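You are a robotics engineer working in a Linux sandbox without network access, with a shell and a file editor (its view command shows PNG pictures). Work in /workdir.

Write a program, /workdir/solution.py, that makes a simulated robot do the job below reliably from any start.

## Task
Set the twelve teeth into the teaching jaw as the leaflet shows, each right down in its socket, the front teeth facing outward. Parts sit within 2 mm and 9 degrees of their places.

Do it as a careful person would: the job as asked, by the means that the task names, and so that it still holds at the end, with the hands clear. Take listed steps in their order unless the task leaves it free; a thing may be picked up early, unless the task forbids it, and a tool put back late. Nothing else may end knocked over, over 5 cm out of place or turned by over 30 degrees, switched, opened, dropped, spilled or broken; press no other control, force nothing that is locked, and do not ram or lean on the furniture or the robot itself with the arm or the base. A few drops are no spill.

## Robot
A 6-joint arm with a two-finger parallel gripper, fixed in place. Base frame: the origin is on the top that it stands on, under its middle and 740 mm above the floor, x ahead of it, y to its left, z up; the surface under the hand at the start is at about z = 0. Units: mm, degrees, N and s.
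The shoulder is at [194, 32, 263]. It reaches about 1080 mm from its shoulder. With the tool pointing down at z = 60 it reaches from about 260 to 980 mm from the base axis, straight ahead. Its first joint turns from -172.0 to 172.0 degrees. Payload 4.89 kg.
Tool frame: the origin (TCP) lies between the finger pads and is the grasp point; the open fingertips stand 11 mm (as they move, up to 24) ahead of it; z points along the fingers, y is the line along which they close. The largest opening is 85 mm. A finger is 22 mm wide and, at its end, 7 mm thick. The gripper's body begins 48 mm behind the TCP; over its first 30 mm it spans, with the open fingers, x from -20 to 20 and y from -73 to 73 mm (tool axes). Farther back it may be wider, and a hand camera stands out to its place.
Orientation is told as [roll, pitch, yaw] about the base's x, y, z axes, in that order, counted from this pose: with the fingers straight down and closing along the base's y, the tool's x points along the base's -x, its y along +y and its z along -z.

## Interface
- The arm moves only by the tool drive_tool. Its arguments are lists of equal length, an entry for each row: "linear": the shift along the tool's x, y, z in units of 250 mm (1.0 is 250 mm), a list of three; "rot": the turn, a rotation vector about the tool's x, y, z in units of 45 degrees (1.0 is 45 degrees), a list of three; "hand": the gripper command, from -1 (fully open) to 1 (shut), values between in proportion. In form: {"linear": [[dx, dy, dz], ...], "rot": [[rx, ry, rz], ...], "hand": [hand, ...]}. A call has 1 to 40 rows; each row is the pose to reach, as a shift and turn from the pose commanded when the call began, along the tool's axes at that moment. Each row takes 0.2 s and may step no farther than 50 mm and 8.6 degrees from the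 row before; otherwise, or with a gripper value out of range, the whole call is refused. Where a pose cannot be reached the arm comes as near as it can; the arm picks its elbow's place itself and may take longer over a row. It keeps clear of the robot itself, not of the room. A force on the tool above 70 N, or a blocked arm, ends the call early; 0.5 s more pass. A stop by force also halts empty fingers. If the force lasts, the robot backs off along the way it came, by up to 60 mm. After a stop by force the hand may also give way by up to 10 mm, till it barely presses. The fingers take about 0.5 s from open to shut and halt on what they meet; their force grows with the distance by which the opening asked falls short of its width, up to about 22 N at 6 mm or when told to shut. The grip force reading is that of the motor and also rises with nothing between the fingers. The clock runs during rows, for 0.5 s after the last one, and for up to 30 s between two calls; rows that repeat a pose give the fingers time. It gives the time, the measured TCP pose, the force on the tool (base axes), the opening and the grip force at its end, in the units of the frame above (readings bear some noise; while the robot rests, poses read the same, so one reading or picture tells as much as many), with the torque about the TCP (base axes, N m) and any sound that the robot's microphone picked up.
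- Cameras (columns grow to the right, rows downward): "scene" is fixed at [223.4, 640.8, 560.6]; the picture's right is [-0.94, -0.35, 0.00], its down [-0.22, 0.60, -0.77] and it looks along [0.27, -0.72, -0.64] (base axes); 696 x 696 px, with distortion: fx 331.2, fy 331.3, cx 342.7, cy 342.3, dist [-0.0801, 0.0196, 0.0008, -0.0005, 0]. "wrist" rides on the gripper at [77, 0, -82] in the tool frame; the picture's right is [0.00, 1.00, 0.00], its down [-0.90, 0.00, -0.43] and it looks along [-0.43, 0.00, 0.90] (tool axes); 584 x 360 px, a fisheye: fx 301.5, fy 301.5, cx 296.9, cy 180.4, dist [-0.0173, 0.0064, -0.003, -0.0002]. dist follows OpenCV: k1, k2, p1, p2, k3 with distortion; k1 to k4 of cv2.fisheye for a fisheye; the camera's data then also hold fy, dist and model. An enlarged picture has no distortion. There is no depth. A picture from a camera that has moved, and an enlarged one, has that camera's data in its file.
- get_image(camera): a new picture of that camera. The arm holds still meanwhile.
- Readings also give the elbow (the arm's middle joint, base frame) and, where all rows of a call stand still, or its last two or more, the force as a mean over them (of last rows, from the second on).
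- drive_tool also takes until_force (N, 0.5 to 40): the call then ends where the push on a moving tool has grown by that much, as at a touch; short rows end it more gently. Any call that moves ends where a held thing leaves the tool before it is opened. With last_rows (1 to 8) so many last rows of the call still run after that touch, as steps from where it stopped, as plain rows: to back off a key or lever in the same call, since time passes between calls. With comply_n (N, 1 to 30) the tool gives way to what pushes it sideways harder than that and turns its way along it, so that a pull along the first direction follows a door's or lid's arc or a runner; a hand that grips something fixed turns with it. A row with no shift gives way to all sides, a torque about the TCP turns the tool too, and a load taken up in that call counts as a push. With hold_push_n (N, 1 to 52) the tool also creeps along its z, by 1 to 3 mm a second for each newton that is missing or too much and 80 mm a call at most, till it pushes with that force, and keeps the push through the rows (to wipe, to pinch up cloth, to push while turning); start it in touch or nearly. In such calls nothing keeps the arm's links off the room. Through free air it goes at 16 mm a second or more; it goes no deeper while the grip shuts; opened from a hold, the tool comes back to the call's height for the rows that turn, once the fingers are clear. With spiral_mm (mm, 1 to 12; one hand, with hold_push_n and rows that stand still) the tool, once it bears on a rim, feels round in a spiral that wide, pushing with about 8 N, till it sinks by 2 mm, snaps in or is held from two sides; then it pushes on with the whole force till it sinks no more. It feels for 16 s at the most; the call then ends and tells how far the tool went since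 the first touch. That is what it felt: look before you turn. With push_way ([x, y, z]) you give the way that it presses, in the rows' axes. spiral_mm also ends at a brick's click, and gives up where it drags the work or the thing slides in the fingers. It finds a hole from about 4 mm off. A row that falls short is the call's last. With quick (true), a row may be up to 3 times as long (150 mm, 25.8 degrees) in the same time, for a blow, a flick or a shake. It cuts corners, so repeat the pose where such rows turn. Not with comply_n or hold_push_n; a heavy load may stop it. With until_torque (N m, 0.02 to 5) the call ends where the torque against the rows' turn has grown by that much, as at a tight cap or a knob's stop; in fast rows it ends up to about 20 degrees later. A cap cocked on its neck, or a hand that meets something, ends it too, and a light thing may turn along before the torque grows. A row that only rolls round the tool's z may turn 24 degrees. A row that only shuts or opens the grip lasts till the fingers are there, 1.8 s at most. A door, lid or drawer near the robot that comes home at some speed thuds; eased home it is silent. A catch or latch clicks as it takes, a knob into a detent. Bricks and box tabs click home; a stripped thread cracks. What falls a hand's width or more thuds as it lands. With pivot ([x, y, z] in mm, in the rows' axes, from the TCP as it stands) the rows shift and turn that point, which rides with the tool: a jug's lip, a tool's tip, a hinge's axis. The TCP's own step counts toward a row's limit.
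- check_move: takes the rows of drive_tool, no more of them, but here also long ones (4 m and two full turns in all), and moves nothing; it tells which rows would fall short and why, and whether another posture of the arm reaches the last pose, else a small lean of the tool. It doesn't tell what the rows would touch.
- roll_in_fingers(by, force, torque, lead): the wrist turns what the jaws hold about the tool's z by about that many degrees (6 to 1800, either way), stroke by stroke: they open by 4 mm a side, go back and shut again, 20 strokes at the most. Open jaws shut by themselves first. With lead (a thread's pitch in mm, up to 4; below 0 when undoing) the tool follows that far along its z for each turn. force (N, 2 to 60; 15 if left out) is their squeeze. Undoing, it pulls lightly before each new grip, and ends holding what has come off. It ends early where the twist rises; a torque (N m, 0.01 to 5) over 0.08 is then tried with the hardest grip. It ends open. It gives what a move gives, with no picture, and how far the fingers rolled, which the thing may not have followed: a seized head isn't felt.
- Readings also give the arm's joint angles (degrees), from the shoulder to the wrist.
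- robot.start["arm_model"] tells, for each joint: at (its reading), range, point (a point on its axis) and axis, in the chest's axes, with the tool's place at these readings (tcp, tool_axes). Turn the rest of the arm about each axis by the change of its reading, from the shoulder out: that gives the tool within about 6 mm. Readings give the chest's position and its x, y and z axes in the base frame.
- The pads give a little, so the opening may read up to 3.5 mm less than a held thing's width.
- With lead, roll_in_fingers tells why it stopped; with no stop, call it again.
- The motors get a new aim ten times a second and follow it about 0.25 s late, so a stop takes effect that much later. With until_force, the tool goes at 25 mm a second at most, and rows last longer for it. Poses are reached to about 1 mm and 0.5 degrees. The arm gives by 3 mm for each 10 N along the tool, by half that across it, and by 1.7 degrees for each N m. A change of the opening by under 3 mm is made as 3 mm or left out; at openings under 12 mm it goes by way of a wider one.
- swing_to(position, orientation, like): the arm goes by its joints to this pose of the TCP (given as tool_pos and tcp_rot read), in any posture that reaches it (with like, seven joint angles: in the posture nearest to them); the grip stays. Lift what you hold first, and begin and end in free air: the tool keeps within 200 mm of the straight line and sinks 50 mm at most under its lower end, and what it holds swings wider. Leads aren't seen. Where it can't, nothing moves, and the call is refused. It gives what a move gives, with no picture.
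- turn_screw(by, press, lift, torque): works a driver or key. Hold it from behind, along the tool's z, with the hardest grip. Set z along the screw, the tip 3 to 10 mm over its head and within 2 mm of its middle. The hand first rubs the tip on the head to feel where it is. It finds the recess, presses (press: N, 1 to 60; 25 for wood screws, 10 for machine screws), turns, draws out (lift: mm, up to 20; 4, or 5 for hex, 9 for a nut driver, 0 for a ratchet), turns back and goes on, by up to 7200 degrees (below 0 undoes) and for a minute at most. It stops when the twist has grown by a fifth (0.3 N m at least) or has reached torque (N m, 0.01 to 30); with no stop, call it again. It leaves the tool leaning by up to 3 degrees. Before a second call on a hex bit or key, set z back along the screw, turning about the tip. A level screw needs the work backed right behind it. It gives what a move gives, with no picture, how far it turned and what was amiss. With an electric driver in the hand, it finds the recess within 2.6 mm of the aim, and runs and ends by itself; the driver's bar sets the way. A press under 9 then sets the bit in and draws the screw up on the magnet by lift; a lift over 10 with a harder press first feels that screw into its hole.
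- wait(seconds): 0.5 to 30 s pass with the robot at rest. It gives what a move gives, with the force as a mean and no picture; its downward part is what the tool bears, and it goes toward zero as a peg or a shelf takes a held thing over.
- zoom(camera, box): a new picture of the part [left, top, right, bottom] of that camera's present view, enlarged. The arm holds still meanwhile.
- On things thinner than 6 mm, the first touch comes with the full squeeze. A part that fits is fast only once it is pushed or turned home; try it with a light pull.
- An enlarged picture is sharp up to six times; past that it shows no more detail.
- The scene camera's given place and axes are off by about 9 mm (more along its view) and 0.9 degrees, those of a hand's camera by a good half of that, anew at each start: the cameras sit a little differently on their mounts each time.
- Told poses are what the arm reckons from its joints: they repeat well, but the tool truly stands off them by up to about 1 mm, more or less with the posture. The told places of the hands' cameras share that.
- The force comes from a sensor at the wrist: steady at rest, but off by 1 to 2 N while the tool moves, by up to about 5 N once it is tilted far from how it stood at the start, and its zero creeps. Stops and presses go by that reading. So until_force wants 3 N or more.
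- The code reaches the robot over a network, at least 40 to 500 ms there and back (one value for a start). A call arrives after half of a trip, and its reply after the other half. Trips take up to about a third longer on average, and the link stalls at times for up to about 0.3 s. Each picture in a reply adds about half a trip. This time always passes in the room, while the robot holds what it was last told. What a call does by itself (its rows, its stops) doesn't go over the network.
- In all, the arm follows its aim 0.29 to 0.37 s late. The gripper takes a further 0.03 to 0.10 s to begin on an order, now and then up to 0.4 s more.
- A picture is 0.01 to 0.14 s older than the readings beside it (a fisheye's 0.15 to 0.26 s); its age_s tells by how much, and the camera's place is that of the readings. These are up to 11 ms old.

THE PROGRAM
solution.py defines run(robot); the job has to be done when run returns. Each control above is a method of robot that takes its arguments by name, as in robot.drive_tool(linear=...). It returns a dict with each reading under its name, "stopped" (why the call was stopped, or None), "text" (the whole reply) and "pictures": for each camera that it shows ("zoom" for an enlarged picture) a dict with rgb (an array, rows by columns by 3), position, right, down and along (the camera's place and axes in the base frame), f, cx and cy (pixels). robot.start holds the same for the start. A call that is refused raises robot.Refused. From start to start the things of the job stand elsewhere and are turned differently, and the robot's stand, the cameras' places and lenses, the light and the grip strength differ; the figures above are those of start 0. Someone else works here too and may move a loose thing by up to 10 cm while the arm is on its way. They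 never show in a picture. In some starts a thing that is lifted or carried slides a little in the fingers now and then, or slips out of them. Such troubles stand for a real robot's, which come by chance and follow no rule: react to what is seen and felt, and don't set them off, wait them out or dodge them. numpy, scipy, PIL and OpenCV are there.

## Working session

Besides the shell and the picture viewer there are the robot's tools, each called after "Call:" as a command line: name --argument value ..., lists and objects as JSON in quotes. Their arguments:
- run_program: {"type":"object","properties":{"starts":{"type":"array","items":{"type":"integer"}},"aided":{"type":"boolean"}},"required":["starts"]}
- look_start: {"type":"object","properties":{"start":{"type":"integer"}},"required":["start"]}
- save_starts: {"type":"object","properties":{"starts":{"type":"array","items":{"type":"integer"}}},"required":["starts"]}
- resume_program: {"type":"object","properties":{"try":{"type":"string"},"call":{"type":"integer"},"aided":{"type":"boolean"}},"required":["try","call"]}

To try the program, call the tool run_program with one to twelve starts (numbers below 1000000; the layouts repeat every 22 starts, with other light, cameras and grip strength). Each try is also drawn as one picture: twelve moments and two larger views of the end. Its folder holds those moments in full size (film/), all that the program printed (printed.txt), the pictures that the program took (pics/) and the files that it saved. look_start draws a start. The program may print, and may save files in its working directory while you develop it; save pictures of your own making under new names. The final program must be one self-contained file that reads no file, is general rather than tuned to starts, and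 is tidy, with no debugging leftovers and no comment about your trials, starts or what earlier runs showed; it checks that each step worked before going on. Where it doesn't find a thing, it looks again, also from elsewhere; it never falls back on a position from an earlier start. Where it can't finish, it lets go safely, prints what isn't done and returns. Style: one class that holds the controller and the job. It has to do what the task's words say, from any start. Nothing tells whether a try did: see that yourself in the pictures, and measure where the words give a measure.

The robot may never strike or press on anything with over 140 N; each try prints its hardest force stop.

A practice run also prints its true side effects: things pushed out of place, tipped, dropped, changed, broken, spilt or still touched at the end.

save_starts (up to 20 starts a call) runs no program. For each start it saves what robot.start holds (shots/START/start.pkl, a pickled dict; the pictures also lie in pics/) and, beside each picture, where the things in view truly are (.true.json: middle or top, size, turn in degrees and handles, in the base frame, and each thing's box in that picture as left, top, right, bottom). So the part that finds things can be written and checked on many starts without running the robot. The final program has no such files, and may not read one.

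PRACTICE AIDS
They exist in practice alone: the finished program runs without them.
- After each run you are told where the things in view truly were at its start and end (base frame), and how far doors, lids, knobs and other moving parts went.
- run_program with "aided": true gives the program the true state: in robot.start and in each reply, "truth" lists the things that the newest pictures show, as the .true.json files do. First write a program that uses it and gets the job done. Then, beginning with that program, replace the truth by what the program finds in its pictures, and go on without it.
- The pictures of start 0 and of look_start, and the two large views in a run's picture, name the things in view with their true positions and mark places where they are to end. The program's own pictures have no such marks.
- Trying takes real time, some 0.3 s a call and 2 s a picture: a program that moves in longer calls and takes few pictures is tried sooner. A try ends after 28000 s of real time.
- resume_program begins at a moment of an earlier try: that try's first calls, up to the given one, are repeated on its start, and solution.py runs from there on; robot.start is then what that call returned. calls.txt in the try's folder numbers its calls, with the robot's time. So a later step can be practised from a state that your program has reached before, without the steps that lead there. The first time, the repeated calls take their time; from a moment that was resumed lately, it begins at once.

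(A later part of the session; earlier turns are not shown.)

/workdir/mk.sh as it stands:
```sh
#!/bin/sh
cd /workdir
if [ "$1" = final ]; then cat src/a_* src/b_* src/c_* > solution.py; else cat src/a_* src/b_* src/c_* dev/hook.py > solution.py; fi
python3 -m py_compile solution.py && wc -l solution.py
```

```bash
cd /workdir && sed -n 1,450p src/c_job.py
```

```text
class ToothSetter:
    """The controller and the job. A step that doesn't work raises RuntimeError."""

    def __init__(self, robot):
        self.robot = robot
        self.reading = robot.start
        self.tool = read_pose(robot.start)
        self.opening = FULL_OPENING
        self.lens = robot.start['pictures']['wrist']
        self.mount = inverse(self.tool) @ camera_pose(self.lens)
        self.mount_error = np.eye(4)
        self.white = np.ones(3)
        self.board = self.jaw = self.leaflet = None
        self.stand = stand_shape()
        self.furniture, self.tall = self.stand, self.stand[:1]
        self.jaw_solids = []
        self.safe_height = LEAFLET_SECTION[1][1] + 40
        self.teeth = []
        self.held = None
        self.failed_grips = []

    # What is known of the room

    def set_board(self, board, leaflet):
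        self.board, self.leaflet = board, leaflet
        shape = board_shape()
        self.tall = self.stand[:1] + moved(shape.walls, board) + moved([leaflet_shape()], leaflet, -1)
        self.furniture = self.stand[1:] + moved(shape.solids, board) + self.tall

    def set_jaw(self, pose):
        self.jaw, self.jaw_solids = pose, moved(jaw_shape().solids, pose)
        for tooth in self.teeth:
            if tooth.socket:
                self.set_tooth(tooth, pose @ tooth.in_jaw)

    def set_tooth(self, tooth, pose):
        """Notes a tooth's pose and, if it is the right way round in a socket of its kind, its home there."""
        tooth.pose, tooth.in_jaw = pose, inverse(self.jaw) @ pose
        tooth.socket, tooth.home = next((
            (socket, home) for socket in jaw_shape().sockets if socket.kind == tooth.kind
            for home in either_way(tooth.kind, self.jaw @ socket.pose) if within(pose, home, IN_SOCKET)), (None, None))
        tooth.solids = moved(tooth_shape(tooth.kind).solids, pose, SOCKET_PLAY if tooth.socket else 0)

    def solids(self, without=None):
        teeth = [tooth for tooth in self.teeth if tooth is not without]
        return [body for tooth in teeth for body in tooth.solids] + self.jaw_solids + self.furniture

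    def hand_balls(self, tool):
        """The hand as it is now, and what it holds, at a pose of the tool."""
        balls = hand_shape(round(self.reading['opening'])).balls
        if self.held:
            balls = np.vstack([balls, carried(self.held.in_tool, tooth_shape(self.held.kind).balls)])
        return carried(tool, balls)

    def arm_slack(self, tool):
        """Positive if the arm can take this pose, well clear of the furniture and of itself."""
        joints = joints_for(tool)
        if joints is None:
            return -math.inf
        upper_arm, forearm, wrist = arm_balls(joints)
        hand = carried(tool, hand_outline())
        return min(joint_slack(joints), ball_gap(np.vstack([hand, wrist]), upper_arm) - 9, ball_gap(hand, forearm) - 7,
                   clearance(upper_arm, self.tall) - 5,
                   clearance(np.vstack([forearm, wrist]), self.furniture + self.jaw_solids) - 15)

    def air_slack(self, tool):
        """Positive if the hand, too, is in free air at this pose."""
        balls = self.hand_balls(tool)
        return min(lowest(balls) - self.safe_height, clearance(balls, self.furniture) - 10, self.arm_slack(tool))

    # Moving

    def drive(self, poses, opening=None, **options):
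        """Moves through the poses. Gives the reason if the robot stopped on the way."""
        if opening is not None:
            self.opening = min(opening, FULL_OPENING)
        hand = 1 - 2 * self.opening / FULL_OPENING
        for first in range(0, len(poses), 20):
            part = between(self.tool, poses[first], 45) + poses[first + 1:first + 20]
            self.reading = self.robot.drive_tool(**rows_for(self.tool, part), hand=[hand] * len(part), **options)
            self.tool = read_pose(self.reading)
            if self.reading['stopped']:
                return self.reading['stopped']
        return None

    def route(self, goal):
        """A way through free air to the goal, as low and direct as it can be, or None."""
        least = min(0, self.air_slack(self.tool) - 0.5, self.air_slack(goal) - 0.5)

        def free(pose):
            return self.air_slack(pose) > least

        for height, straight in itertools.product((0, 140, 180, 250, 340), (True, False)):
            up, over = (shifted(pose, max(0, height - pose[2, 3]) * UP) for pose in (self.tool, goal))
            across = swing(up, over, straight)
            way = across and between(self.tool, up, 30) + across + between(over, goal, 30)
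            if way and all(map(free, way[3::6] + way)):
                break
        else:
            way = detour(self.tool, goal, free)
        return way and way + [goal, goal]

    def follow(self, way):
        stop = self.drive(way)
        if stop:
            raise RuntimeError(f'the arm stopped on its way: {stop}')

    def travel(self, goal):
        way = self.route(goal)
        if way is None:
            raise RuntimeError('there is no free way for the arm')
        self.follow(way)

    # Seeing

    def zoom(self, camera, box):
        picture = self.robot.zoom(camera=camera, box=[int(edge) for edge in box])['pictures']['zoom']
        told = camera_pose(picture)
        view = Record(told=told, camera=told, f=picture['f'], centre=np.array([picture['cx'], picture['cy']]),
                      colour=cv2.GaussianBlur(np.float32(picture['rgb']) / 255, (0, 0), 0.8), hand=[])
        add_layers(view, self.white)
        return view

    def picture(self, target, half):
        """An enlarged picture from the hand camera that shows `half` mm on each side of the target."""
        local = place(inverse(self.tool @ self.mount @ self.mount_error), target)
        f, size = self.lens['f'], np.array(self.lens['rgb'].shape[1::-1])
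        middle = unit(local[:2]) * f * math.radians(angle(local, UP)) + (self.lens['cx'], self.lens['cy'])
        reach = np.clip(f * math.atan(half / length(local)), size[0] / 12, size[1] / 2)
        middle = np.clip(middle, reach, size - reach)
        view = self.zoom('wrist', [*(middle - reach), *(middle + reach)])
        view.camera = view.told @ self.mount_error
        view.hand = moved(hand_shape(round(self.reading['opening'])).solids, self.tool)
        return view

    def outlooks(self, target, distance, lean, earlier, solids):
        """Tool poses for picturing the target, best first: from a clear side, and unlike the earlier views."""
        solids = [body for body in solids if length(body.centre - target) < body.radius + distance]
        glaring = [body for body in solids if body.pale]
        marks = target + np.vstack([np.eye(3), -np.eye(3)]) * (12, 12, 6)
        now, options = joints_for(self.tool), []
        for slope, azimuth in itertools.product((0, 15, 30, 42, 55) if lean else (0, 15), range(0, 360, 20)):
            camera = flat(*target, azimuth) @ frame(turn=(0, -slope, 0)) @ LOOKING_DOWN @ frame((0, 0, -distance))
            eye, ray = camera[:3, 3], camera[:3, 2]
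            cost = (abs(slope - lean) * (1 if lean else 5) + 120 * hidden(eye, marks, solids).mean() +
                    30 * hidden(eye, marks + 70 * ray, glaring).mean() +
                    sum(max(0, 70 - angle(ray, view.camera[:3, 2])) ** 2 / 50 for view in earlier))
            for roll in (0, 60, -60, 120, -120) if slope else (0,):
                rolled = camera @ flat(0, 0, 0, roll)
                tool = rolled @ inverse(self.mount @ self.mount_error)
                joints = joints_for(tool)
                if joint_slack(joints) > SLACK:
                    effort = 0 if now is None else abs(joints - now).max()
                    sameness = sum(180 - angle(rolled[:3, 1], view.camera[:3, 1]) for view in earlier)
                    options.append((cost + 0.1 * (abs(roll) + sameness) + 0.04 * effort, tool))
        return [tool for _, tool in sorted(options, key=lambda option: option[0])]

    def look(self, target, half, distance, lean, earlier=(), without=None):
        """Pictures the target from about this distance, with the line of sight leaning about as asked."""
        for farther in (1, 1.3, 0.8, 1.7):
            tools = self.outlooks(target, distance * farther, lean, earlier, self.solids(without))
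            for tool in itertools.islice((tool for tool in tools if self.air_slack(tool) > SLACK), 12):
                way = self.route(tool)
                if way:
                    self.follow(way)
                    if distance > 300 and not self.held and self.opening < FULL_OPENING:
                        self.set_opening(FULL_OPENING)
                    return self.picture(target, half)
        raise RuntimeError('the hand camera cannot be brought into place')

    # Finding the board, the leaflet and the jaw

    def glances(self):
        """Wide views that need no travel: the scene camera's, and the hand camera's as the hand turns."""
        height, width = self.robot.start['pictures']['scene']['rgb'].shape[:2]
        yield [self.zoom('scene', (0, 0, width, height))]
        views = []
        for turn in (0, 90, 90, -270):
            goal = self.tool @ flat(0, 0, 0, turn)
            way = swing(self.tool, goal)
            if way and min(map(self.arm_slack, way)) > 0:
                self.follow(way + [goal])
                for side in (-1, 1):
                    views.append(self.picture(place(self.tool, (-100, side * 150, 300)), 500))
        yield views

    def find_things(self):
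        """Finds board, leaflet and jaw, and calibrates the hand camera on the jaw."""
        self.follow(between(self.tool, shifted(self.tool, (self.safe_height + 70 - self.tool[2, 3]) * UP), 30))
        for views in self.glances():
            board, score = match_board(views, flat(700, 0), 700, 8, range(0, 180, 4))
            if score < 0.2 or not self.place_board(views, board):
                continue
            for _ in range(3):
                wide = []
                for _ in range(2):
                    wide.append(self.look(self.board[:3, 3], 360, 540, 0, wide))
                if self.place_board(wide, self.board) and self.calibrate_from(wide):
                    return
        raise RuntimeError('the board with the jaw was not found')

    def place_board(self, views, rough):
        board, _ = match_board(views, rough, 48, 3, range(-5, 6))
        board, leaflet, score = match_leaflet(views, board)
        if score > 0.2:
            self.set_board(board, leaflet)
        return score > 0.2

    def calibrate_from(self, wide):
        """Calibrates on the jaw that the wide views show, then places the board anew by them."""
        jaw, score = match_jaw(wide, shifted(self.board, GUM_HEIGHT * UP), 330, 3, range(0, 360, 5))
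        self.set_jaw(jaw)
        self.safe_height = TRAVEL_HEIGHT + 10
        if score < 0.15 or not self.calibrate():
            return False
        for view in wide:
            view.camera = view.told @ self.mount_error
        level = self.jaw[2, 3] - GUM_HEIGHT
        self.safe_height = level + TRAVEL_HEIGHT
        return self.place_board(wide, shifted(self.board, (level - self.board[2, 3]) * UP))

    def jaw_outline(self, view, pose):
        """The rims of the empty sockets and the outlines of the teeth that stand in the jaw."""
        seated = [tooth for tooth in self.teeth if tooth.socket]
        parts = [rim_outline(socket.rim, view, pose) for socket in jaw_shape().sockets
                 if not any(tooth.socket is socket for tooth in seated)]
        for tooth in seated:
            points, normals, roles = tooth_outline(tooth.kind, view, pose @ tooth.in_jaw, 4)
            crown = roles != ROOT
            parts.append((place(tooth.in_jaw, points[crown]), normals[crown], roles[crown]))
        return tuple(np.concatenate(column) for column in zip(*parts))

    def calibrate(self):
        views, poses = [], []
        for distance, lean in ((270, 15), (200, 30), (270, 42), (200, 42), (330, 30), (270, 42), (210, 15)):
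            view = self.look(place(self.jaw, (0, -15, 5)), 105, distance, lean, views[-3:])
            pose, _ = match_jaw([view], self.jaw, 30, 1, np.arange(-8, 8.1, 1))
            fit = align(self.jaw_outline, pose, [view], [], (4, 3, 2, 1.4, 1), (10, 10, 15, 1.5, 1.5, 3))
            if fit.score > 0.45:
                views.append(view)
                poses.append(fit.pose)
        if len(views) < 5:
            return False
        for _ in range(3):
            error, jaw, miss = solve_mount(views, poses, np.eye(4), self.jaw)
            for view in views:
                view.camera = view.told @ error
            solids = moved(jaw_shape().solids[-3:], jaw)
            poses = [align(self.jaw_outline, jaw, [view], solids, (2, 1.4, 1), (2, 2, 3, 0.5, 0.5, 1)).pose
                     for view in views]
        if miss > 0.6:
            return False
        self.mount_error = error
        self.set_jaw(jaw)
        tops = np.array([place(jaw @ pose, (x, y, 40)) for pose in jaw_shape().molars
                         for x in (-6, 0, 6) for y in (-6, 0, 6)])
        self.white = np.median(np.vstack([
            sample(view.colour, project(view, tops)[0][None])[0][
                in_picture(view, project(view, tops)[0]) & ~hidden(view.camera[:3, 3], tops, view.hand)]
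            for view in views]), axis=0)
        return True

    def refine_board(self, views):
        """Places the board exactly by the holes of its holders, and the leaflet by its edges."""
        solids = [body for tooth in self.teeth for body in tooth.solids] + self.jaw_solids
        board, leaflet = (align(partial(rim_outline, rims), pose, views, solids, spans, (5, 5, 0.001, 0.001, 0.001, 1),
                                layer=layer, play=0.3) for rims, pose, spans, layer in (
            (board_shape().rims, self.board, (5, 3, 2, 1.4), 'colour'),
            (leaflet_rim(), self.leaflet, (16, 9, 5, 3), 'tooth')))
        self.note('board', board.score, leaflet.score, (inverse(self.leaflet) @ leaflet.pose)[:3, 3])
        self.set_board(board.pose if board.score > 0.3 else self.board,
                       leaflet.pose if leaflet.score > 0.3 else self.leaflet)

    # Finding the teeth

    def known_patches(self):
        """The solids that could be taken for a tooth that isn't known yet."""
        return [body for body in self.solids() if body.pale] + self.stand

    def clues(self, views):
        """Places on the table where the views show something like an unknown tooth, clearest first."""
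        found = []
        for view, (layer, least) in itertools.product(views, (('tooth', 3.5), ('root', 2.5))):
            level = self.board[2, 3] + 25
            known = self.known_patches() if layer == 'tooth' else [
                body for tooth in self.teeth for body in tooth.solids] + self.furniture[-1:]
            depth = thickness(view, layer, known, on_level(view, view.centre, level))
            count, labels, stats, _ = cv2.connectedComponentsWithStats(np.uint8(depth > least))
            for label in range(1, count):
                patch = np.where(labels == label, depth, 0)
                _, deepest, _, pixel = cv2.minMaxLoc(patch)
                point = on_level(view, np.array(pixel), level)
                if deepest < 24 and (abs(place(inverse(self.board), point)[:2]) < TABLE).all():
                    found.append((min(deepest, 8) - 0.01 * length(point[:2] - view.camera[:2, 3]), point))
        return [point for _, point in sorted(found, key=lambda clue: -clue[0])]

    def inspect(self, point):
        """Looks closely at a place and adds the tooth that is there. Gives it, or None."""
        levels = self.board[2, 3] + np.arange(6, 76, 2)
        known, solids, views, fit = self.known_patches(), self.solids(), [], None
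        for lean in (15, 42, 42, 55, 30):
            views.append(self.look(point, 55, 200, lean, views))
            crown, depth = thickest(views, 'tooth', known, point, 24, levels if views[1:] else point[2:])
            root, root_depth = thickest(views, 'root', [], point, 40, levels)
            if depth < 2.5 and root_depth < 2:
                return None
            if depth >= 2.5:
                point = crown
            if len(views) < 3:
                continue
            guesses = [(crown, UP)]
            if root_depth > 1 and angle(crown - root, UP) > 20:
                guesses.append((crown, unit(crown - root)))
            fit = identify(views, solids, guesses)
            if fit.score < 0.4 and root_depth > 2:
                axes = [UP] + [flat(0, 0, 0, yaw)[:3, 0] for yaw in range(0, 360, 30)]
                fit = max(fit, identify(views, solids, [(root + 20 * axis, axis) for axis in axes], 'colour'),
                          key=lambda fit: fit.score)
            if fit.score > 0.55 and fit.lead > 0.06:
                break
        if fit.score < 0.4:
            return None
        tooth = Record(kind=fit.kind, straightened=0)
        self.note('found', fit.kind, fit.score, fit.lead, len(views), pose=fit.pose)
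        self.set_tooth(tooth, fit.pose)
        self.teeth.append(tooth)
        return tooth

    def follow_clues(self, views):
        tried = []
        while len(self.teeth) < len(jaw_shape().sockets) and len(tried) < 30:
            fresh = [point for point in self.clues(views) if all(length(point - old) > 15 for old in tried)]
            if not fresh:
                return
            tried.append(fresh[0])
            self.attempt(self.inspect, fresh[0])

    def search(self, spots, lean=0):
        """Surveys spots of the table: forgets teeth that have gone from there, and adds new ones."""
        views = []
        for spot in spots:
            view = self.attempt(self.look, spot, 195, 400, lean, views[-1:] if lean else ())
            if view:
                views.append(view)
        for tooth in [tooth for tooth in self.teeth if not tooth.socket]:
            crown = place(tooth.pose, [(0, 0, 30)])
            signs = [sample(view.tooth, project(view, crown)[0][None])[0, 0] for view in views
                     if in_picture(view, project(view, crown)[0], 15)[0]
                     and not hidden(view.camera[:3, 3], crown, self.solids(tooth) + view.hand)[0]]
            if signs and max(signs) < 0.2:
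                self.forget(tooth)
        self.follow_clues(views)
        return views

    def spots(self, xs, ys):
        """Points of the table, given in the board's frame, that are well within reach."""
        points = [place(self.board, (x, y, 15)) for row, y in enumerate(ys) for x in xs[::(-1) ** row]]
        return [point for point in points if 130 < length((point - SHOULDER)[:2]) < 1050]

    def find_teeth(self, near=None):
        """Searches ever more widely until all teeth are known."""
        rounds = [([] if near is None else [near], 0), (self.spots((-310, 0, 310), (-130, 130)), 0),
                  ([self.jaw[:3, 3]] * 2, 30), (self.spots((-470, -160, 160, 470), (-240, 0, 240)), 25)]
        for spots, lean in rounds:
            if spots and len(self.teeth) < len(jaw_shape().sockets):
                self.search(spots, lean)

    def forget(self, tooth):
        self.teeth = [other for other in self.teeth if other is not tooth]

    # Planning

    def way_up(self, tool, balls, solids, load=None):
        """The corners of a clear way from a low pose up into free air, and the room that it leaves.

        A load first goes straight up, as far as a socket is deep.
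        """
        room = clearance(carried(tool, balls), solids, AMPLE_ROOM)
        if room >= LEAST_ROOM:
            room = min(room, (self.arm_slack(tool) + SLACK) / 2)
        if room < LEAST_ROOM:
            return None
        lifted = shifted(tool, (0 if load is None else SOCKET_DEPTH + 3) * UP)
        everything = balls if load is None else np.vstack([balls, load])
        best = None
        for back in (0, 45, 100):
            out = lifted @ frame((0, 0, -back))
            rise = max(0, self.safe_height + SLACK - lowest(carried(out, everything)))
            tops = (shifted(out, (rise + more) * UP) for more in (0, 25, 60))
            top = next((top for top in tops if clearance(carried(top, everything), self.furniture) > 14), None)
            if top is None or self.arm_slack(top) < SLACK:
                continue
            swept = ([carried(pose, balls) for pose in between(tool, lifted, 6)] +
                     [carried(pose, everything) for pose in along([lifted, out, top], 7)])
            left = clearance(np.vstack(swept), solids, room)
            if left >= LEAST_ROOM and (best is None or left > best.room):
                best = Record(corners=[tool, lifted, out, top], room=left)
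            if left > room - 0.3:
                break
        return best

    def passage(self, kind, pose, grip, width, solids, margins):
        """The ways by which the open hand, and the hand with the tooth, come to and leave a tooth's pose."""
        tool, shape = pose @ grip, tooth_shape(kind)
        solids = [body for body in solids if length(body.centre - tool[:3, 3]) < body.radius + 300]
        loaded = self.way_up(tool, hand_shape(round(width)).balls, solids, carried(inverse(grip), shape.balls))
        if loaded is None:
            return None
        options = []
        for extra, margin in enumerate(margins):
            empty = self.way_up(tool, hand_shape(round(width + margin)).balls, solids + moved(shape.solids, pose, 1))
            if empty:
                room = min(empty.room, loaded.room)
                options.append(Record(empty=empty.corners, loaded=loaded.corners, opening=width + margin,
                                      cost=5 * (AMPLE_ROOM - room) + 90 * max(0, TIGHT_ROOM - room) + 2 * extra))
                if empty.room >= loaded.room:
                    break
        return min(options, key=lambda option: option.cost, default=None)

    def socket_seats(self, kind):
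        """The seats that come next for this kind. The middle incisors go first, to leave the fingers room."""
        empty = [socket for socket in self.empty_sockets() if socket.kind == kind]
        return [Record(pose=pose, depth=SOCKET_DEPTH, socket=socket, cost=0)
                for socket in empty if socket.rank == empty[0].rank
                for pose in either_way(kind, self.jaw @ socket.pose)]

    def hole_seats(self, kind, without=None):
        poses = [self.board @ hole.pose for hole in board_shape().holes if hole.kind == kind]
        others = [body for body in self.solids(without) if body.pale]
        return [Record(pose=pose @ flat(0, 0, 0, turn), depth=HOLDER[2] - BOARD[2], socket=None, cost=STAGE_COST + 10)
                for pose in poses for turn in (0, 180)
                if clearance(rod(place(pose, (0, 0, 20)), place(pose, (0, 0, 50)), 16), others) > 3]

    def open_spots(self):
        """Free points of the table, best first."""
        solids = [body for body in self.solids() if body.corners[:, 2].max() > self.board[2, 3] + 5]
        points = [place(self.board, (x, y, 0)) for x in range(-500, 501, 50) for y in range(-260, 261, 40)]
        return sorted(points, key=lambda point: 0.15 * abs(length((point - SHOULDER)[:2]) - 520) +
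                      0.1 * length(point - self.jaw[:3, 3]) -
                      clearance(np.vstack([balls_at(point + z * UP, 0.6 * z) for z in (0, 220, 450)]), solids, 130))

    def table_seats(self, kind):
        spot = self.open_spots()[0]
        return [Record(pose=flat(*spot, yaw) @ pose, depth=0, socket=None, cost=STAGE_COST + cost)
                for pose, cost in resting_poses(kind) for yaw in range(0, 360, 30)]

    def plan(self, tooth, seats, stages=None, limit=math.inf):
        """The best grip for taking a tooth to one of the seats, with the ways there, or None.

        With stages, only seats count from which so many more moves lead to a socket.
```

```bash
cd /workdir && sed -n 451,900p src/c_job.py; cat dev/hook.py
```

```text
        """
        kind, options, solids = tooth.kind, grips(tooth.kind), self.solids(tooth)
        tools = tooth.pose @ options.poses
        tilt = tilt_of(tools)
        effort = options.costs + 0.25 * tilt + 15 * sum(resemble(tools, tool) for tool in self.failed_grips)
        above = place(tooth.pose, options.tips)[..., 2].min(1) - self.board[2, 3]
        usable = np.flatnonzero((tilt < STEEPEST) & (above > LEAST_ROOM))
        pairs = []
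        for number, seat in enumerate(seats):
            seat_tilt = tilt_of(seat.pose @ options.poses[usable])
            above = place(seat.pose, options.tips[usable])[..., 2].min(1) - place(
                seat.pose, tooth_shape(kind).points)[:, 2].min() - seat.depth
            costs = effort[usable] + seat.cost + (0.6 if seat.socket else 0.25) * seat_tilt
            fine = (seat_tilt < STEEPEST) & (above > LEAST_ROOM)
            pairs += zip(costs[fine], usable[fine], itertools.repeat(number))
        take = lru_cache(None)(lambda index: self.passage(
            kind, tooth.pose, options.poses[index], options.widths[index], solids, (13, 8, 5)))
        onward = lru_cache(None)(lambda number: self.cost_from(kind, seats[number], stages))
        best = None
        for cost, index, number in sorted(pairs):
            if cost > limit - 2:
                break
            grip, width, seat = options.poses[index], options.widths[index], seats[number]
            if joint_slack(joints_for(seat.pose @ grip)) < 2 * SLACK or not take(index):
                continue
            cost += take(index).cost
            leave = cost < limit - 2 and self.passage(kind, seat.pose, grip, width, solids, (6,))
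            if leave and cost + leave.cost < limit:
                cost += leave.cost + onward(number) - seat.cost
                if cost < limit:
                    best, limit = Record(tooth=tooth, width=width, take=take(index), seat=seat, cost=cost), cost
        return best

    def cost_from(self, kind, seat, stages):
        if seat.socket or stages is None:
            return seat.cost
        plan = self.plan_stage(Record(kind=kind, pose=seat.pose), stages)
        return STAGE_COST + plan.cost if plan else math.inf

    def plan_stage(self, tooth, stages):
        """The first of at most so many moves that bring a tooth to its socket."""
        seats = self.socket_seats(tooth.kind) + (self.hole_seats(tooth.kind, tooth) if stages > 1 else [])
        plan = self.plan(tooth, seats, stages - 1)
        if stages > 2 and (plan is None or plan.cost > 100):
            limit = plan.cost - STAGE_COST if plan else math.inf
            return self.plan(tooth, self.table_seats(tooth.kind), stages - 1, limit) or plan
        return plan

    def next_move(self, kind):
        """The easiest move that brings a tooth of this kind on, or else takes a neighbour out of its way."""
        wanted = sorted(self.loose_teeth(kind),
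                        key=lambda tooth: sum(gap(tool, tooth.pose)[0] < 60 for tool in self.failed_grips))
        for tooth in wanted:
            plan = self.plan_stage(tooth, 3)
            if plan:
                return plan
        for tooth, other in itertools.product(wanted, self.loose_teeth(*TEETH)):
            if other is not tooth and gap(tooth.pose, other.pose, TOOTH_MIDDLE)[0] < 70:
                plan = (self.plan(other, [seat for seat in self.hole_seats(other.kind)
                                          if gap(seat.pose, tooth.pose)[0] > 100]) or
                        self.plan(other, self.table_seats(other.kind)))
                if plan:
                    return plan
        return None

    def plan_nudge(self, tooth):
        """Ways for the shut fingers to push a tooth towards open ground, or None."""
        solids, hand = self.solids(tooth), hand_shape(0).balls
        body, middle = carried(tooth.pose, tooth_shape(tooth.kind).balls), place(tooth.pose, TOOTH_MIDDLE)
        around = [other for other in solids if other.corners[:, 2].max() > lowest(body) + 3]

        def openness(way):
            return (sum(clearance(body + (*(step * way), 0), around, 40) / step for step in (3, 10, 20, 35)) -
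                    0.02 * abs(length((middle + 35 * way - SHOULDER)[:2]) - 550) -
                    sum(length(tool[:3, 3] - middle) < 60 and (middle - tool[:3, 3]) @ way > 0 for tool in self.failed_grips))

        ways = sorted((flat(0, 0, 0, yaw)[:3, 0] for yaw in range(0, 360, 20)), key=openness, reverse=True)
        for way, above, behind, tilt in itertools.product(ways[:14], (-6, 0, 4), (9, 13), (0, 15, 30)):
            in_line = body[abs(np.cross(body[:, :3] - middle, way)[:, 2]) < 7, :3]
            rear = in_line[(in_line @ way).argmin()]
            tip = np.append((rear - behind * way)[:2], max(rear[2] + above, lowest(body) + 2.2))
            for azimuth, roll in itertools.product(range(0, 360, 30), (0, 90, 180, 270) if tilt else (0,)):
                tool = flat(*tip, azimuth) @ frame(turn=(0, tilt, 0)) @ LOOKING_DOWN @ flat(0, 0, -fingertip(0), roll)
                tool = shifted(tool, (tip[2] - lowest(carried(tool, hand))) * UP)
                down = self.way_up(tool, hand, solids + tooth.solids)
                up = down and down.room > TIGHT_ROOM and self.way_up(shifted(tool, (behind + 22) * way), hand, solids)
                if up:
                    return Record(down=down.corners, up=up.corners)
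        return None

    # Handling

    def feel_along(self, corners, force=4):
        """Goes gently through the corners. False if something was in the way."""
        way = along([self.tool] + corners, 5)
        return not self.drive(way + way[-1:], until_force=force)

    def set_opening(self, opening):
        self.drive([self.tool] * 3, opening)

    def back_out(self, corners):
        """Follows a way up into free air, shifted to where the tool is."""
        offset = self.tool @ inverse(corners[0])
        way = along([offset @ corner for corner in corners], 10)
        self.follow(way + way[-1:])

    def grip(self, plan):
        tooth, take = plan.tooth, plan.take
        self.travel(take.empty[-1])
        self.set_opening(take.opening)
        view = self.picture(place(tooth.pose, TOOTH_MIDDLE), 45)
        fit = fit_tooth(tooth.kind, tooth.pose, [view], self.solids(tooth), (2.5, 1.6, 1),
                        (0.5, 0.5, 0.5, 1, 1, 2), play=0.01)
        distance, turn = gap(fit.pose, tooth.pose, TOOTH_MIDDLE)
        self.note('hover', tooth.kind, fit.score, distance, turn, fit.count)
        if fit.score < 0.35 or distance > 2.5 or turn > 8:
            raise RuntimeError(f'a {tooth.kind} is not where it was')
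        correction = fit.pose @ inverse(tooth.pose)
        way = [correction @ corner for corner in take.empty]
        self.feel_along(way[::-1])
        if gap(self.tool, way[0])[0] > 2.2:
            self.back_out([self.tool] + way[1:] if length(self.tool[:3, 3] - way[0][:3, 3]) < 30 else [self.tool, way[-1]])
            raise RuntimeError(f'the fingers touched something on their way to a {tooth.kind}')
        self.set_opening(0)
        self.forget(tooth)
        self.note('grip', self.reading['opening'], plan.width, gap(self.tool, way[0]), self.reading['ft_force'])
        if abs(self.reading['opening'] + 0.5 - plan.width) > 5:
            self.set_opening(take.opening)
            self.back_out(way)
            raise RuntimeError(f'the fingers did not close on the {tooth.kind} as planned')
        self.held = Record(kind=tooth.kind, in_tool=inverse(self.tool) @ fit.pose)

    def nudge(self, plan):
        self.note('nudge', plan.down[0][:3, 3], plan.up[0][:3, 3], tilt_of(plan.down[0]))
        self.failed_grips.append(plan.down[0])
        self.travel(plan.down[-1])
        self.set_opening(0)
        if self.feel_along(plan.down[::-1]):
            self.feel_along(plan.up[:1])
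        self.back_out(plan.up)

    def still_held(self):
        return self.reading['opening'] > 4

    def measure_held(self, view):
        """Finds how the tooth sits in the fingers."""
        held, solids = self.held, self.solids()
        if not self.still_held():
            raise RuntimeError(f'the {held.kind} has slipped out of the fingers')
        expected = self.tool @ held.in_tool
        fit = fit_tooth(held.kind, expected, [view], solids, (1.8, 1.3, 1), (0.15, 0.15, 0.15, 0.5, 0.5, 0.5), play=0.01)
        first = fit.score
        pads = self.tool @ frame((0, 0, 17))
        starts = [shifted(pads @ frame(turn=(0, swung, 0)) @ inverse(pads) @ expected @ flat(0, 0, 0, rolled), -slid * UP)
                  for swung in (0, -15, 15, -35, 35) for rolled in (0, -25, 25) for slid in (0, 4, 8)]
        slid = max((fit_tooth(held.kind, start, [view], solids, (4, 2.5, 1.6, 1), (0.4, 0.4, 0.8, 4, 4, 5), play=0.01)
                    for start in starts[:None if fit.score < 0.55 else 2]),
                   key=lambda fit: fit.score - 0.004 * sum(gap(fit.pose, expected, TOOTH_MIDDLE)))
        self.note('slid', slid.score, gap(slid.pose, expected, TOOTH_MIDDLE), expected=expected)
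        if slid.score > fit.score + 0.12:
            fit = slid
        self.note('held', first, fit.score, fit.count, place(inverse(expected) @ fit.pose, TOOTH_MIDDLE) - TOOTH_MIDDLE,
                  turn_of(inverse(expected) @ fit.pose), pose=fit.pose)
        if fit.score < 0.3:
            raise RuntimeError(f'the {held.kind} in the fingers cannot be made out')
        held.in_tool = inverse(self.tool) @ fit.pose

    def held_solids(self):
        return moved(tooth_shape(self.held.kind).solids, self.tool @ self.held.in_tool) if self.held else []

    def check_jaw(self, *views):
        """Refines the jaw's pose by views. False if it is not where it was."""
        solids = self.jaw_solids[-3:] + self.held_solids() + [
            body for tooth in self.teeth for body in moved(tooth_shape(tooth.kind).solids, tooth.pose)]
        fit = align(self.jaw_outline, self.jaw, views, solids, (3, 2, 1.4, 1), (0.5, 0.5, 0.001, 0.001, 0.001, 0.3))
        self.note('jaw', fit.score, fit.count, (inverse(self.jaw) @ fit.pose)[:3, 3], yaw_of(inverse(self.jaw) @ fit.pose))
        if fit.score > 0.4:
            self.set_jaw(fit.pose)
        return fit.score > 0.4

    def find_jaw(self):
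        """Finds the jaw again, wherever it has gone."""
        views = []
        for _ in range(3):
            views.append(self.look(self.jaw[:3, 3], 230, 420, 0, views))
            views[-1].hand += self.held_solids()
            jaw, score = match_jaw(views[-1:], self.jaw, 200, 2, range(0, 360, 4))
            if score > 0.2:
                self.set_jaw(jaw)
                view = self.look(place(jaw, (0, -15, 0)), 105, 270, 15)
                view.hand += self.held_solids()
                self.set_jaw(match_jaw([view], jaw, 16, 1, np.arange(-6, 6.1, 0.5))[0])
                if self.check_jaw(view) and self.check_jaw(view):
                    return
        raise RuntimeError('the jaw has gone')

    def check_hole(self, seat, view):
        """Refines the board's pose, and the seat with it, by the holes in a view."""
        rims, before = board_shape().rims, self.board
        solids = [body for body in self.solids() if body.pale] + self.held_solids()
        fit = align(partial(rim_outline, rims), before, [view], solids, (3, 2, 1.4, 1),
                    (1.5, 1.5, 0.001, 0.001, 0.001, 0.1))
        self.note('hole', fit.score, fit.count, place(inverse(seat.pose) @ fit.pose @ inverse(before) @ seat.pose, (0, 0, 0)))
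        if fit.score < 0.3:
            raise RuntimeError('the holder is not where it was')
        seat.pose = fit.pose @ inverse(before) @ seat.pose

    def held_passage(self, seat):
        return self.passage(self.held.kind, seat.pose, inverse(self.held.in_tool), self.reading['opening'] + 0.5,
                            self.solids(), (6, 4))

    def choose_seat(self, planned):
        """The planned seat if the grip still suits it, or else another."""
        kind = self.held.kind
        sockets = self.socket_seats(kind) if planned.socket else []
        seats = sorted(sockets, key=lambda seat: sum(gap(seat.pose, planned.pose))) or [planned]
        for group in (lambda: seats, lambda: self.hole_seats(kind), lambda: self.table_seats(kind)):
            for seat in group():
                if tilt_of(seat.pose @ inverse(self.held.in_tool)) < STEEPEST + 8:
                    passage = self.held_passage(seat)
                    if passage:
                        return seat, passage
        raise RuntimeError(f'the {kind} cannot be set anywhere with this grip')

    def bring_over(self, seat):
        """Carries the tooth over a seat and checks both there. Gives the seat and the ways to it."""
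        for _ in range(5):
            seat, passage = self.choose_seat(seat)
            self.travel(passage.loaded[-1])
            view = self.picture(place(self.tool @ self.held.in_tool, (0, 0, 0)), 70)
            self.measure_held(view)
            if seat.socket:
                before = self.jaw
                if not self.check_jaw(view):
                    self.find_jaw()
                seat.pose = self.jaw @ inverse(before) @ seat.pose
            elif seat.depth:
                self.check_hole(seat, view)
            now = self.held_passage(seat)
            if now and max(gap(now.loaded[-1], self.tool)) < 15:
                return seat, now
        raise RuntimeError('the tooth could not be brought over its place')

    def sink(self, seat):
        """Lowers the tooth into a seat, whose walls guide the root. Gives how far it stays above the floor."""
        goal = seat.pose @ inverse(self.held.in_tool)
        above = np.clip(self.tool[2, 3] - goal[2, 3], 1, seat.depth + 3)
        way = along([self.tool, shifted(goal, above * UP), shifted(goal, (-0.8 if seat.depth else -1.8) * UP)], 2)
        stop = self.drive(way + way[-1:], until_force=9 if seat.depth else 3.5)
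        self.note('sink', (self.tool - goal)[:3, 3], stop and stop[:30], self.reading['ft_force'])
        return self.tool[2, 3] - goal[2, 3]

    def put(self, seat):
        """Lowers the held tooth into a seat, or as the grip allows into another. Gives the seat and the ways to it."""
        for _ in range(3):
            seat, passage = self.bring_over(seat)
            top = passage.loaded[-1]
            if not self.feel_along(passage.loaded[:1:-1] + [shifted(passage.loaded[1], 5 * UP)]):
                self.follow(between(self.tool, top, 10))
                continue
            if seat.depth:
                self.measure_held(self.picture(place(self.tool @ self.held.in_tool, TOOTH_MIDDLE), 40))
            if self.sink(seat) < max(seat.depth - 7, 6) or not self.still_held():
                return seat, passage
            self.back_out(passage.loaded)
        raise RuntimeError(f'the {self.held.kind} does not go in')

    def check_tooth(self, tooth, views):
        """Notes where the views show a tooth."""
        fit = fit_tooth(tooth.kind, tooth.pose, views, self.solids(tooth), (4, 2.5, 1.6, 1), (1, 1, 1, 2, 2, 3))
        self.note('check', fit.score, fit.scores, place(inverse(tooth.home if tooth.socket else tooth.pose) @ fit.pose, TOOTH_MIDDLE) - TOOTH_MIDDLE,
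                  turn_of(inverse(tooth.home if tooth.socket else tooth.pose) @ fit.pose), pose=fit.pose, kind=tooth.kind)
        if fit.score < 0.4:
            self.forget(tooth)
            raise RuntimeError(f'a {tooth.kind} is not where it was let go')
        self.set_tooth(tooth, fit.pose)

    def let_go(self):
        """Gets the hand into free air and empty: what it holds is set down on a free part of the table."""
        rise = self.safe_height + 5 - lowest(self.hand_balls(self.tool))
        if rise > 0:
            self.drive(between(self.tool, shifted(self.tool, rise * UP), 10), until_force=15)
        if self.held and self.still_held():
            for spot, yaw in itertools.product(self.open_spots()[:4], range(0, 360, 45)):
                low = flat(*spot, yaw) @ LOOKING_DOWN @ frame((0, 0, -22))
                way = self.arm_slack(low) > SLACK and self.route(shifted(low, (self.safe_height + 50) * UP))
                if way:
                    self.follow(way)
                    self.feel_along([low], 3)
                    self.held = None
                    self.set_opening(FULL_OPENING)
                    self.follow(between(self.tool, way[-1], 15))
                    break
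        else:
            self.held = None

    # The job

    def empty_sockets(self):
        return [socket for socket in jaw_shape().sockets if not any(tooth.socket is socket for tooth in self.teeth)]

    def loose_teeth(self, *kinds):
        return [tooth for tooth in self.teeth if not tooth.socket and tooth.kind in kinds]

    def attempt(self, step, *arguments):
        """Gives a step's result, or None if it ran into trouble."""
        try:
            return step(*arguments)
        except (RuntimeError, self.robot.Refused) as trouble:
            print(f'Trouble: {trouble}.')
            return None

    def move(self, plan):
        self.note('plan', plan.tooth.kind, plan.cost, 'socket' if plan.seat.socket else plan.seat.depth, plan.width,
                  plan.take.opening, tilt_of(plan.take.empty[0]), pose=plan.tooth.pose)
        tooth, seat, passage = plan.tooth, plan.seat, plan.take
        self.grip(plan)
        if within(tooth.pose, seat.pose, IN_SOCKET):
            self.sink(seat)
        else:
            self.back_out(passage.loaded)
            seat, passage = self.put(seat)
        self.held = None
        self.set_opening(passage.opening)
        self.back_out(passage.empty)
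        middle = place(seat.pose, (0, 0, 32))
        views = [self.picture(middle, 60)]
        views.append(self.look(middle, 60, 200, 50, views))
        self.set_tooth(tooth, seat.pose)
        self.teeth.append(tooth)
        if seat.socket:
            self.check_jaw(*views)
        self.check_tooth(tooth, views)
        return True

    def carry_out(self, plan):
        """Makes a move; after trouble it frees the hand and finds the teeth again."""
        if not self.attempt(self.move, plan):
            below = np.append(self.tool[:2, 3], self.board[2, 3])
            self.failed_grips.append(plan.take.empty[0])
            self.forget(plan.tooth)
            self.let_go()
            self.find_teeth(below)

    def straighten(self):
        """Sets teeth right that lean or stand high in their sockets."""
        for tooth in [tooth for tooth in self.teeth if tooth.socket]:
            while (tooth.socket and tooth.straightened < 3 and any(tooth is other for other in self.teeth) and
                   not within(tooth.pose, tooth.home, WELL_SEATED)):
                tooth.straightened += 1
                plan = self.plan(tooth, [Record(pose=tooth.home, depth=SOCKET_DEPTH, socket=tooth.socket, cost=0)])
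                if plan:
                    self.carry_out(plan)

    def review(self):
        """Measures all teeth in the jaw anew, and straightens them where needed."""
        views = []
        for lean in (15, 42, 42, 42):
            views.append(self.look(place(self.jaw, (0, -15, 12)), 105, 260, lean, views))
        if not self.check_jaw(*views):
            self.find_jaw()
            return False
        for tooth in [tooth for tooth in self.teeth if tooth.socket]:
            self.attempt(self.check_tooth, tooth, views)
        self.straighten()
        self.find_teeth(self.jaw[:3, 3])
        return True

    def fill(self, kind):
        """Fills the sockets of one kind, trying again after troubles."""
        for _ in range(6 + 4 * sum(socket.kind == kind for socket in self.empty_sockets())):
            if not self.socket_seats(kind):
                return
            plan = self.next_move(kind)
            if plan:
                self.carry_out(plan)
                self.straighten()
            elif not self.loosen(kind):
                return

    def loosen(self, kind):
        """Shifts a tooth that cannot be gripped as it lies, or looks for a missing one. False if neither helps."""
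        for tooth in self.loose_teeth(kind):
            plan = self.plan_nudge(tooth)
            if plan:
                self.attempt(self.nudge, plan)
                self.forget(tooth)
                self.let_go()
                self.find_teeth(tooth.pose[:3, 3])
                return True
        self.teeth = [tooth for tooth in self.teeth if tooth.socket]
        self.find_teeth()
        return bool(self.next_move(kind) or any(map(self.plan_nudge, self.loose_teeth(kind))))

    def note(self, *words, **more):
        pass

    def set_teeth(self):
        self.find_things()
        self.refine_board(self.search(self.spots((-310, 0, 310), (-130, 130))))
        self.find_teeth()
        for _ in range(3):
            for kind in TEETH:
                self.fill(kind)
            if self.review() and not self.empty_sockets():
                return

    def run(self):
        self.attempt(self.set_teeth)
        self.attempt(self.let_go)
        right = [tooth.socket for tooth in self.teeth if tooth.socket and within(tooth.pose, tooth.home, TOLERANCE)]
        missing = [socket.kind for socket in jaw_shape().sockets if not any(socket is other for other in right)]
        if missing:
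            print(f'Not done, not right in their sockets: {", ".join(missing)}.')


def run(robot):
    ToothSetter(robot).run()


# ---- dev hook (not part of the final program)
import pickle, time, traceback
np.set_printoptions(precision=1, suppress=True, linewidth=200)
class Proxy:
    def __init__(s, r):
        s.r = r; s.start = r.start; s.Refused = r.Refused; s.log = [('start', {}, r.start)]; s.truth = r.start.get('truth'); s.npic = 0
    def __getattr__(s, name):
        def call(**k):
            o = getattr(s.r, name)(**k)
            c = dict(o)
            if o.get('pictures'):
                c['pictures'] = {n: {a: b for a, b in p.items() if a != 'rgb'} for n, p in o['pictures'].items()}
            s.log.append((name, k, c))
            if o.get('truth') is not None: s.truth = o['truth']
            return o
        return call
def dump(job):
    return dict(board=job.board, jaw=job.jaw, leaflet=job.leaflet, white=job.white, error=job.mount_error, tool=job.tool,
                teeth=[{k: v for k, v in vars(t).items() if k not in ('solids', 'socket')} for t in job.teeth])
def fmt(w):
    if isinstance(w, (float, np.floating)): return '%.2f' % w
    if isinstance(w, (tuple, list, np.ndarray)): return '(' + ' '.join(fmt(x) for x in w) + ')'
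    return str(w)
def run(robot):
    p = Proxy(robot); job = ToothSetter(p); t0 = time.process_time(); notes = []; scenes = []
    def note(*w, **k):
        notes.append(dict(call=len(p.log) - 1, text=' '.join(fmt(x) for x in w), w=w, tool=job.tool, truth=p.truth, **k))
        if w[0] == 'plan': scenes.append(dump(job))
    job.note = note
    import builtins
    globals()['print'] = lambda *a: (notes.append(dict(call=len(p.log) - 1, text='PRINT ' + ' '.join(map(str, a)), w=('print',))), builtins.print(str(a[0])[:110]))
    try:
        job.run()
    except Exception:
        builtins.print(traceback.format_exc()[-700:]); notes.append(dict(call=len(p.log) - 1, text=traceback.format_exc(), w=('crash',)))
    finally:
        pickle.dump(dict(log=p.log, state=dump(job), notes=notes, scenes=scenes), open('log.pkl', 'wb'))
        open('notes.txt', 'w').write(''.join('%d %s\n' % (n['call'], n['text']) for n in notes))
        builtins.print('cpu %.0f' % (time.process_time() - t0), 'seated', sum(bool(t.socket) for t in job.teeth))
```

```bash
cd /workdir && ls runs && cat dev/show.py dev/harness.py dev/sum.py && cat runs/021_start6/notes.txt && python3 dev/show.py 021_start6 44 52
```

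```text
002_start1
003_start1
005_start1
005_start14
005_start2
006_start16
007_start15
007_start16
007_start2
007_start7
008_start15
009_start1
010_start3
011_start3
012_start3
013_start3
014_start3
015_start6
016_start3
017_start3
018_start12
018_start17
018_start6
019_start6
020_start6
021_start6
exec(open('/workdir/dev/lib.py').read())
D=load(sys.argv[1]); a,b=int(sys.argv[2]),int(sys.argv[3]); ims=[];lab=[]; quiet=len(sys.argv)>4
kind=None
for i,(n,k,o) in enumerate(D['log']):
    for N in D['notes']:
        if N['call']==i and N['w'][0] in('plan','found'): kind=N['w'][1]
    if not a<=i<=b: continue
    if n=='zoom':
        v=view_of(o,D['state']['error']); im=u8(np.float32(rgb_of(o))/255,.75)
        for N in D['notes']:
            if N['call']==i and 'pose' in N and N['w'][0]!='plan':
                kd=N.get('kind') or [M['w'][1] for M in D['notes'] if M['w'][0] in('plan','found') and (M['call']<i or M is N)][-1]
                dots(im,v,place(N['pose'],tooth_outline(kd,v,N['pose'],2.)[0]),(0,255,0),1.2)
        ims.append(im); lab.append(i)
    elif not quiet: print(i,n[:5],len(k.get('hand',[])),k.get('until_force',''),o.get('tool_pos'),o.get('tcp_rot'),o.get('opening'),o.get('ft_force'),(o.get('stopped') or '')[:70])
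n=min(6,len(ims)); mont(ims[:36],n,min(480,1680//n),'m1.png',lab)
# usage: python3 dev/harness.py RUN SCENE 'code using j' ; builds a solution.py that starts from a stored state
import sys,pickle,subprocess
D=pickle.load(open('/workdir/runs/%s/log.pkl'%sys.argv[1],'rb')); S=D['state'] if sys.argv[2]=='end' else D['scenes'][int(sys.argv[2])]
subprocess.run(['/workdir/mk.sh'])
open('/workdir/solution.py','a').write('''
def _set(j):
    S=pickle.loads(%r)
    j.set_board(S['board'],S['leaflet']); j.set_jaw(S['jaw']); j.safe_height=S['board'][2,3]+TRAVEL_HEIGHT; j.white=S['white']; j.mount_error=S['error']
    for t in S['teeth']:
        T=Record(kind=t['kind'],straightened=0); j.set_tooth(T,t['pose']); j.teeth.append(T)
    near=lambda x,y: min(j.teeth,key=lambda t:length(place(t.pose,TOOTH_MIDDLE)[:2]-(x,y)))
    exec(%r,dict(globals(),j=j,near=near))
ToothSetter.set_teeth=_set
'''%(pickle.dumps(S),sys.argv[3]))
exec(open('/workdir/dev/lib.py').read())
H={'molar':43,'premolar':45,'canine':53,'incisor':48}
for d in sorted(sum((glob.glob('/workdir/runs/'+a+'*' if '_' not in a else '/workdir/runs/'+a) for a in sys.argv[1:]),[])):
    D=pickle.load(open(d+'/log.pkl','rb')); S=D['state']; N=D['notes']
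    print('==',d.split('/')[-1],'calls',len(D['log']),'found',sum(n['w'][0]=='found' for n in N),'plans',' '.join('%s%s%.0f'%(n['w'][1][0],{'socket':'',16:'H',0:'T'}[n['w'][3]],n['w'][2]) for n in N if n['w'][0]=='plan'))
    for n in N:
        w=n['w']; k=w[0]
        bad=(k in('print','crash') or k=='found' and (w[2]<.58 or w[3]<.1) or k=='hover' and (w[2]<.55 or w[3]>1.2 or w[4]>4) or k=='grip' and (abs(w[1]-w[2])>1.2 or length(w[4])>8)
             or k=='held' and (w[1]<.5 or w[1]!=w[2]) or k=='jaw' and (w[1]<.55 or length(w[3])>1) or k=='hole' and (w[1]<.5 or length(w[3])>1.5) or k=='sink' and w[1][2]>2
             or k=='check' and (w[1]<.58 or length(w[3])>1.25 or length(w[4])>5.5))
        if bad: print('  ',n['call'],n['text'][:140] if k!='crash' else n['text'][-600:])
    if S['jaw'] is None: continue
    offs=[gap(t['pose'],t['home'],TOOTH_MIDDLE) for t in S['teeth'] if t.get('home') is not None]
    txt='   own: %d seated, worst %.1f mm %.1f deg'%(len(offs),*np.max(offs+[(0,0)],0))
    T={}
    for n,k,o in D['log'][-12:]:
        for t in o.get('truth') or []: T[(t['name'],tuple(t['centre']))]=t
    if T:
        e=[]
        for s in jaw_shape().sockets:
            P=S['jaw']@s.pose; c=place(P,(0,0,H[s.kind]/2)); c[2]+=50-S['jaw'][2,3]
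            t=min(T.values(),key=lambda t:length(t['centre']-c)); e.append((length(t['centre']-c),t['tilt'],abs((t['yaw']-yaw_of(P)+90)%(360 if TEETH[s.kind].keyed else 180)-90)))
        txt+='; truth worst %.1f mm tilt %d yaw %.0f'%tuple(np.max(e,0))+' jaw z %.1f'%S['jaw'][2,3]
    print(txt)
4 board 0.80 0.88 (10.28 -3.66 0.00)
4 nudge (275.24 -230.55 41.86) (251.50 -210.63 41.86) 15.00
24 found premolar 0.74 0.35 3
24 PRINT None
24 nudge (260.82 -236.67 39.11) (245.32 -209.83 39.11) 15.00
43 found premolar 0.75 0.30 3
43 PRINT 77.36493030958192
43 nudge (407.41 -222.41 36.27) (402.03 -252.94 36.27) 15.00
65 found incisor 0.89 0.38 3
65 PRINT None
65 nudge (409.72 -219.17 37.10) (404.34 -249.70 37.10) 15.00
84 found incisor 0.89 0.37 3
84 PRINT None
84 nudge (409.68 -219.10 37.22) (404.30 -249.63 37.22) 15.00
103 found incisor 0.88 0.40 3
103 PRINT None
103 PRINT Not done, not right in their sockets: molar, molar, premolar, premolar, premolar, premolar, canine, canine, incisor, incisor, incisor, incisor.
44 drive 20  [304.3, -220.0, 112.0] [2.4, -1.9, -79.3] 85.2 [0.5, 0.7, 0.3] 
45 drive 20  [369.1, -220.6, 115.4] [-5.9, -8.7, 26.8] 85.2 [0.3, 0.3, -0.2] 
46 drive 15  [407.5, -222.7, 117.9] [-15.2, -0.4, 90.1] 85.2 [0.1, 0.2, 0.2] 
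47 drive 3  [407.5, -222.8, 117.8] [-15.2, -0.4, 90.1] 0.0 [-0.1, 0.2, 0.1] 
48 drive 20 4 [407.0, -221.9, 36.3] [-14.8, -0.1, 90.1] 0.0 [0.1, 0.4, 0.0] 
49 drive 1 4 [407.6, -222.6, 36.4] [-15.2, 0.3, 90.1] 0.0 [-0.3, 0.7, 0.2] 
50 drive 8 4 [401.6, -253.1, 36.3] [-14.8, -0.1, 90.1] 0.0 [-0.2, 0.3, 0.4] 
51 drive 12  [401.8, -252.8, 117.9] [-14.8, -0.1, 90.1] 0.0 [0.1, 0.7, -0.6] 
52 drive 1 15 [401.6, -252.7, 119.9] [-14.8, -0.1, 90.1] 0.0 [0.6, 0.8, -0.6] Traceback (most recent call last):
  File "/workdir/dev/show.py", line 16, in <module>
    n=min(6,len(ims)); mont(ims[:36],n,min(480,1680//n),'m1.png',lab)
                                               ~~~~^^~
ZeroDivisionError: integer division or modulo by zero
```

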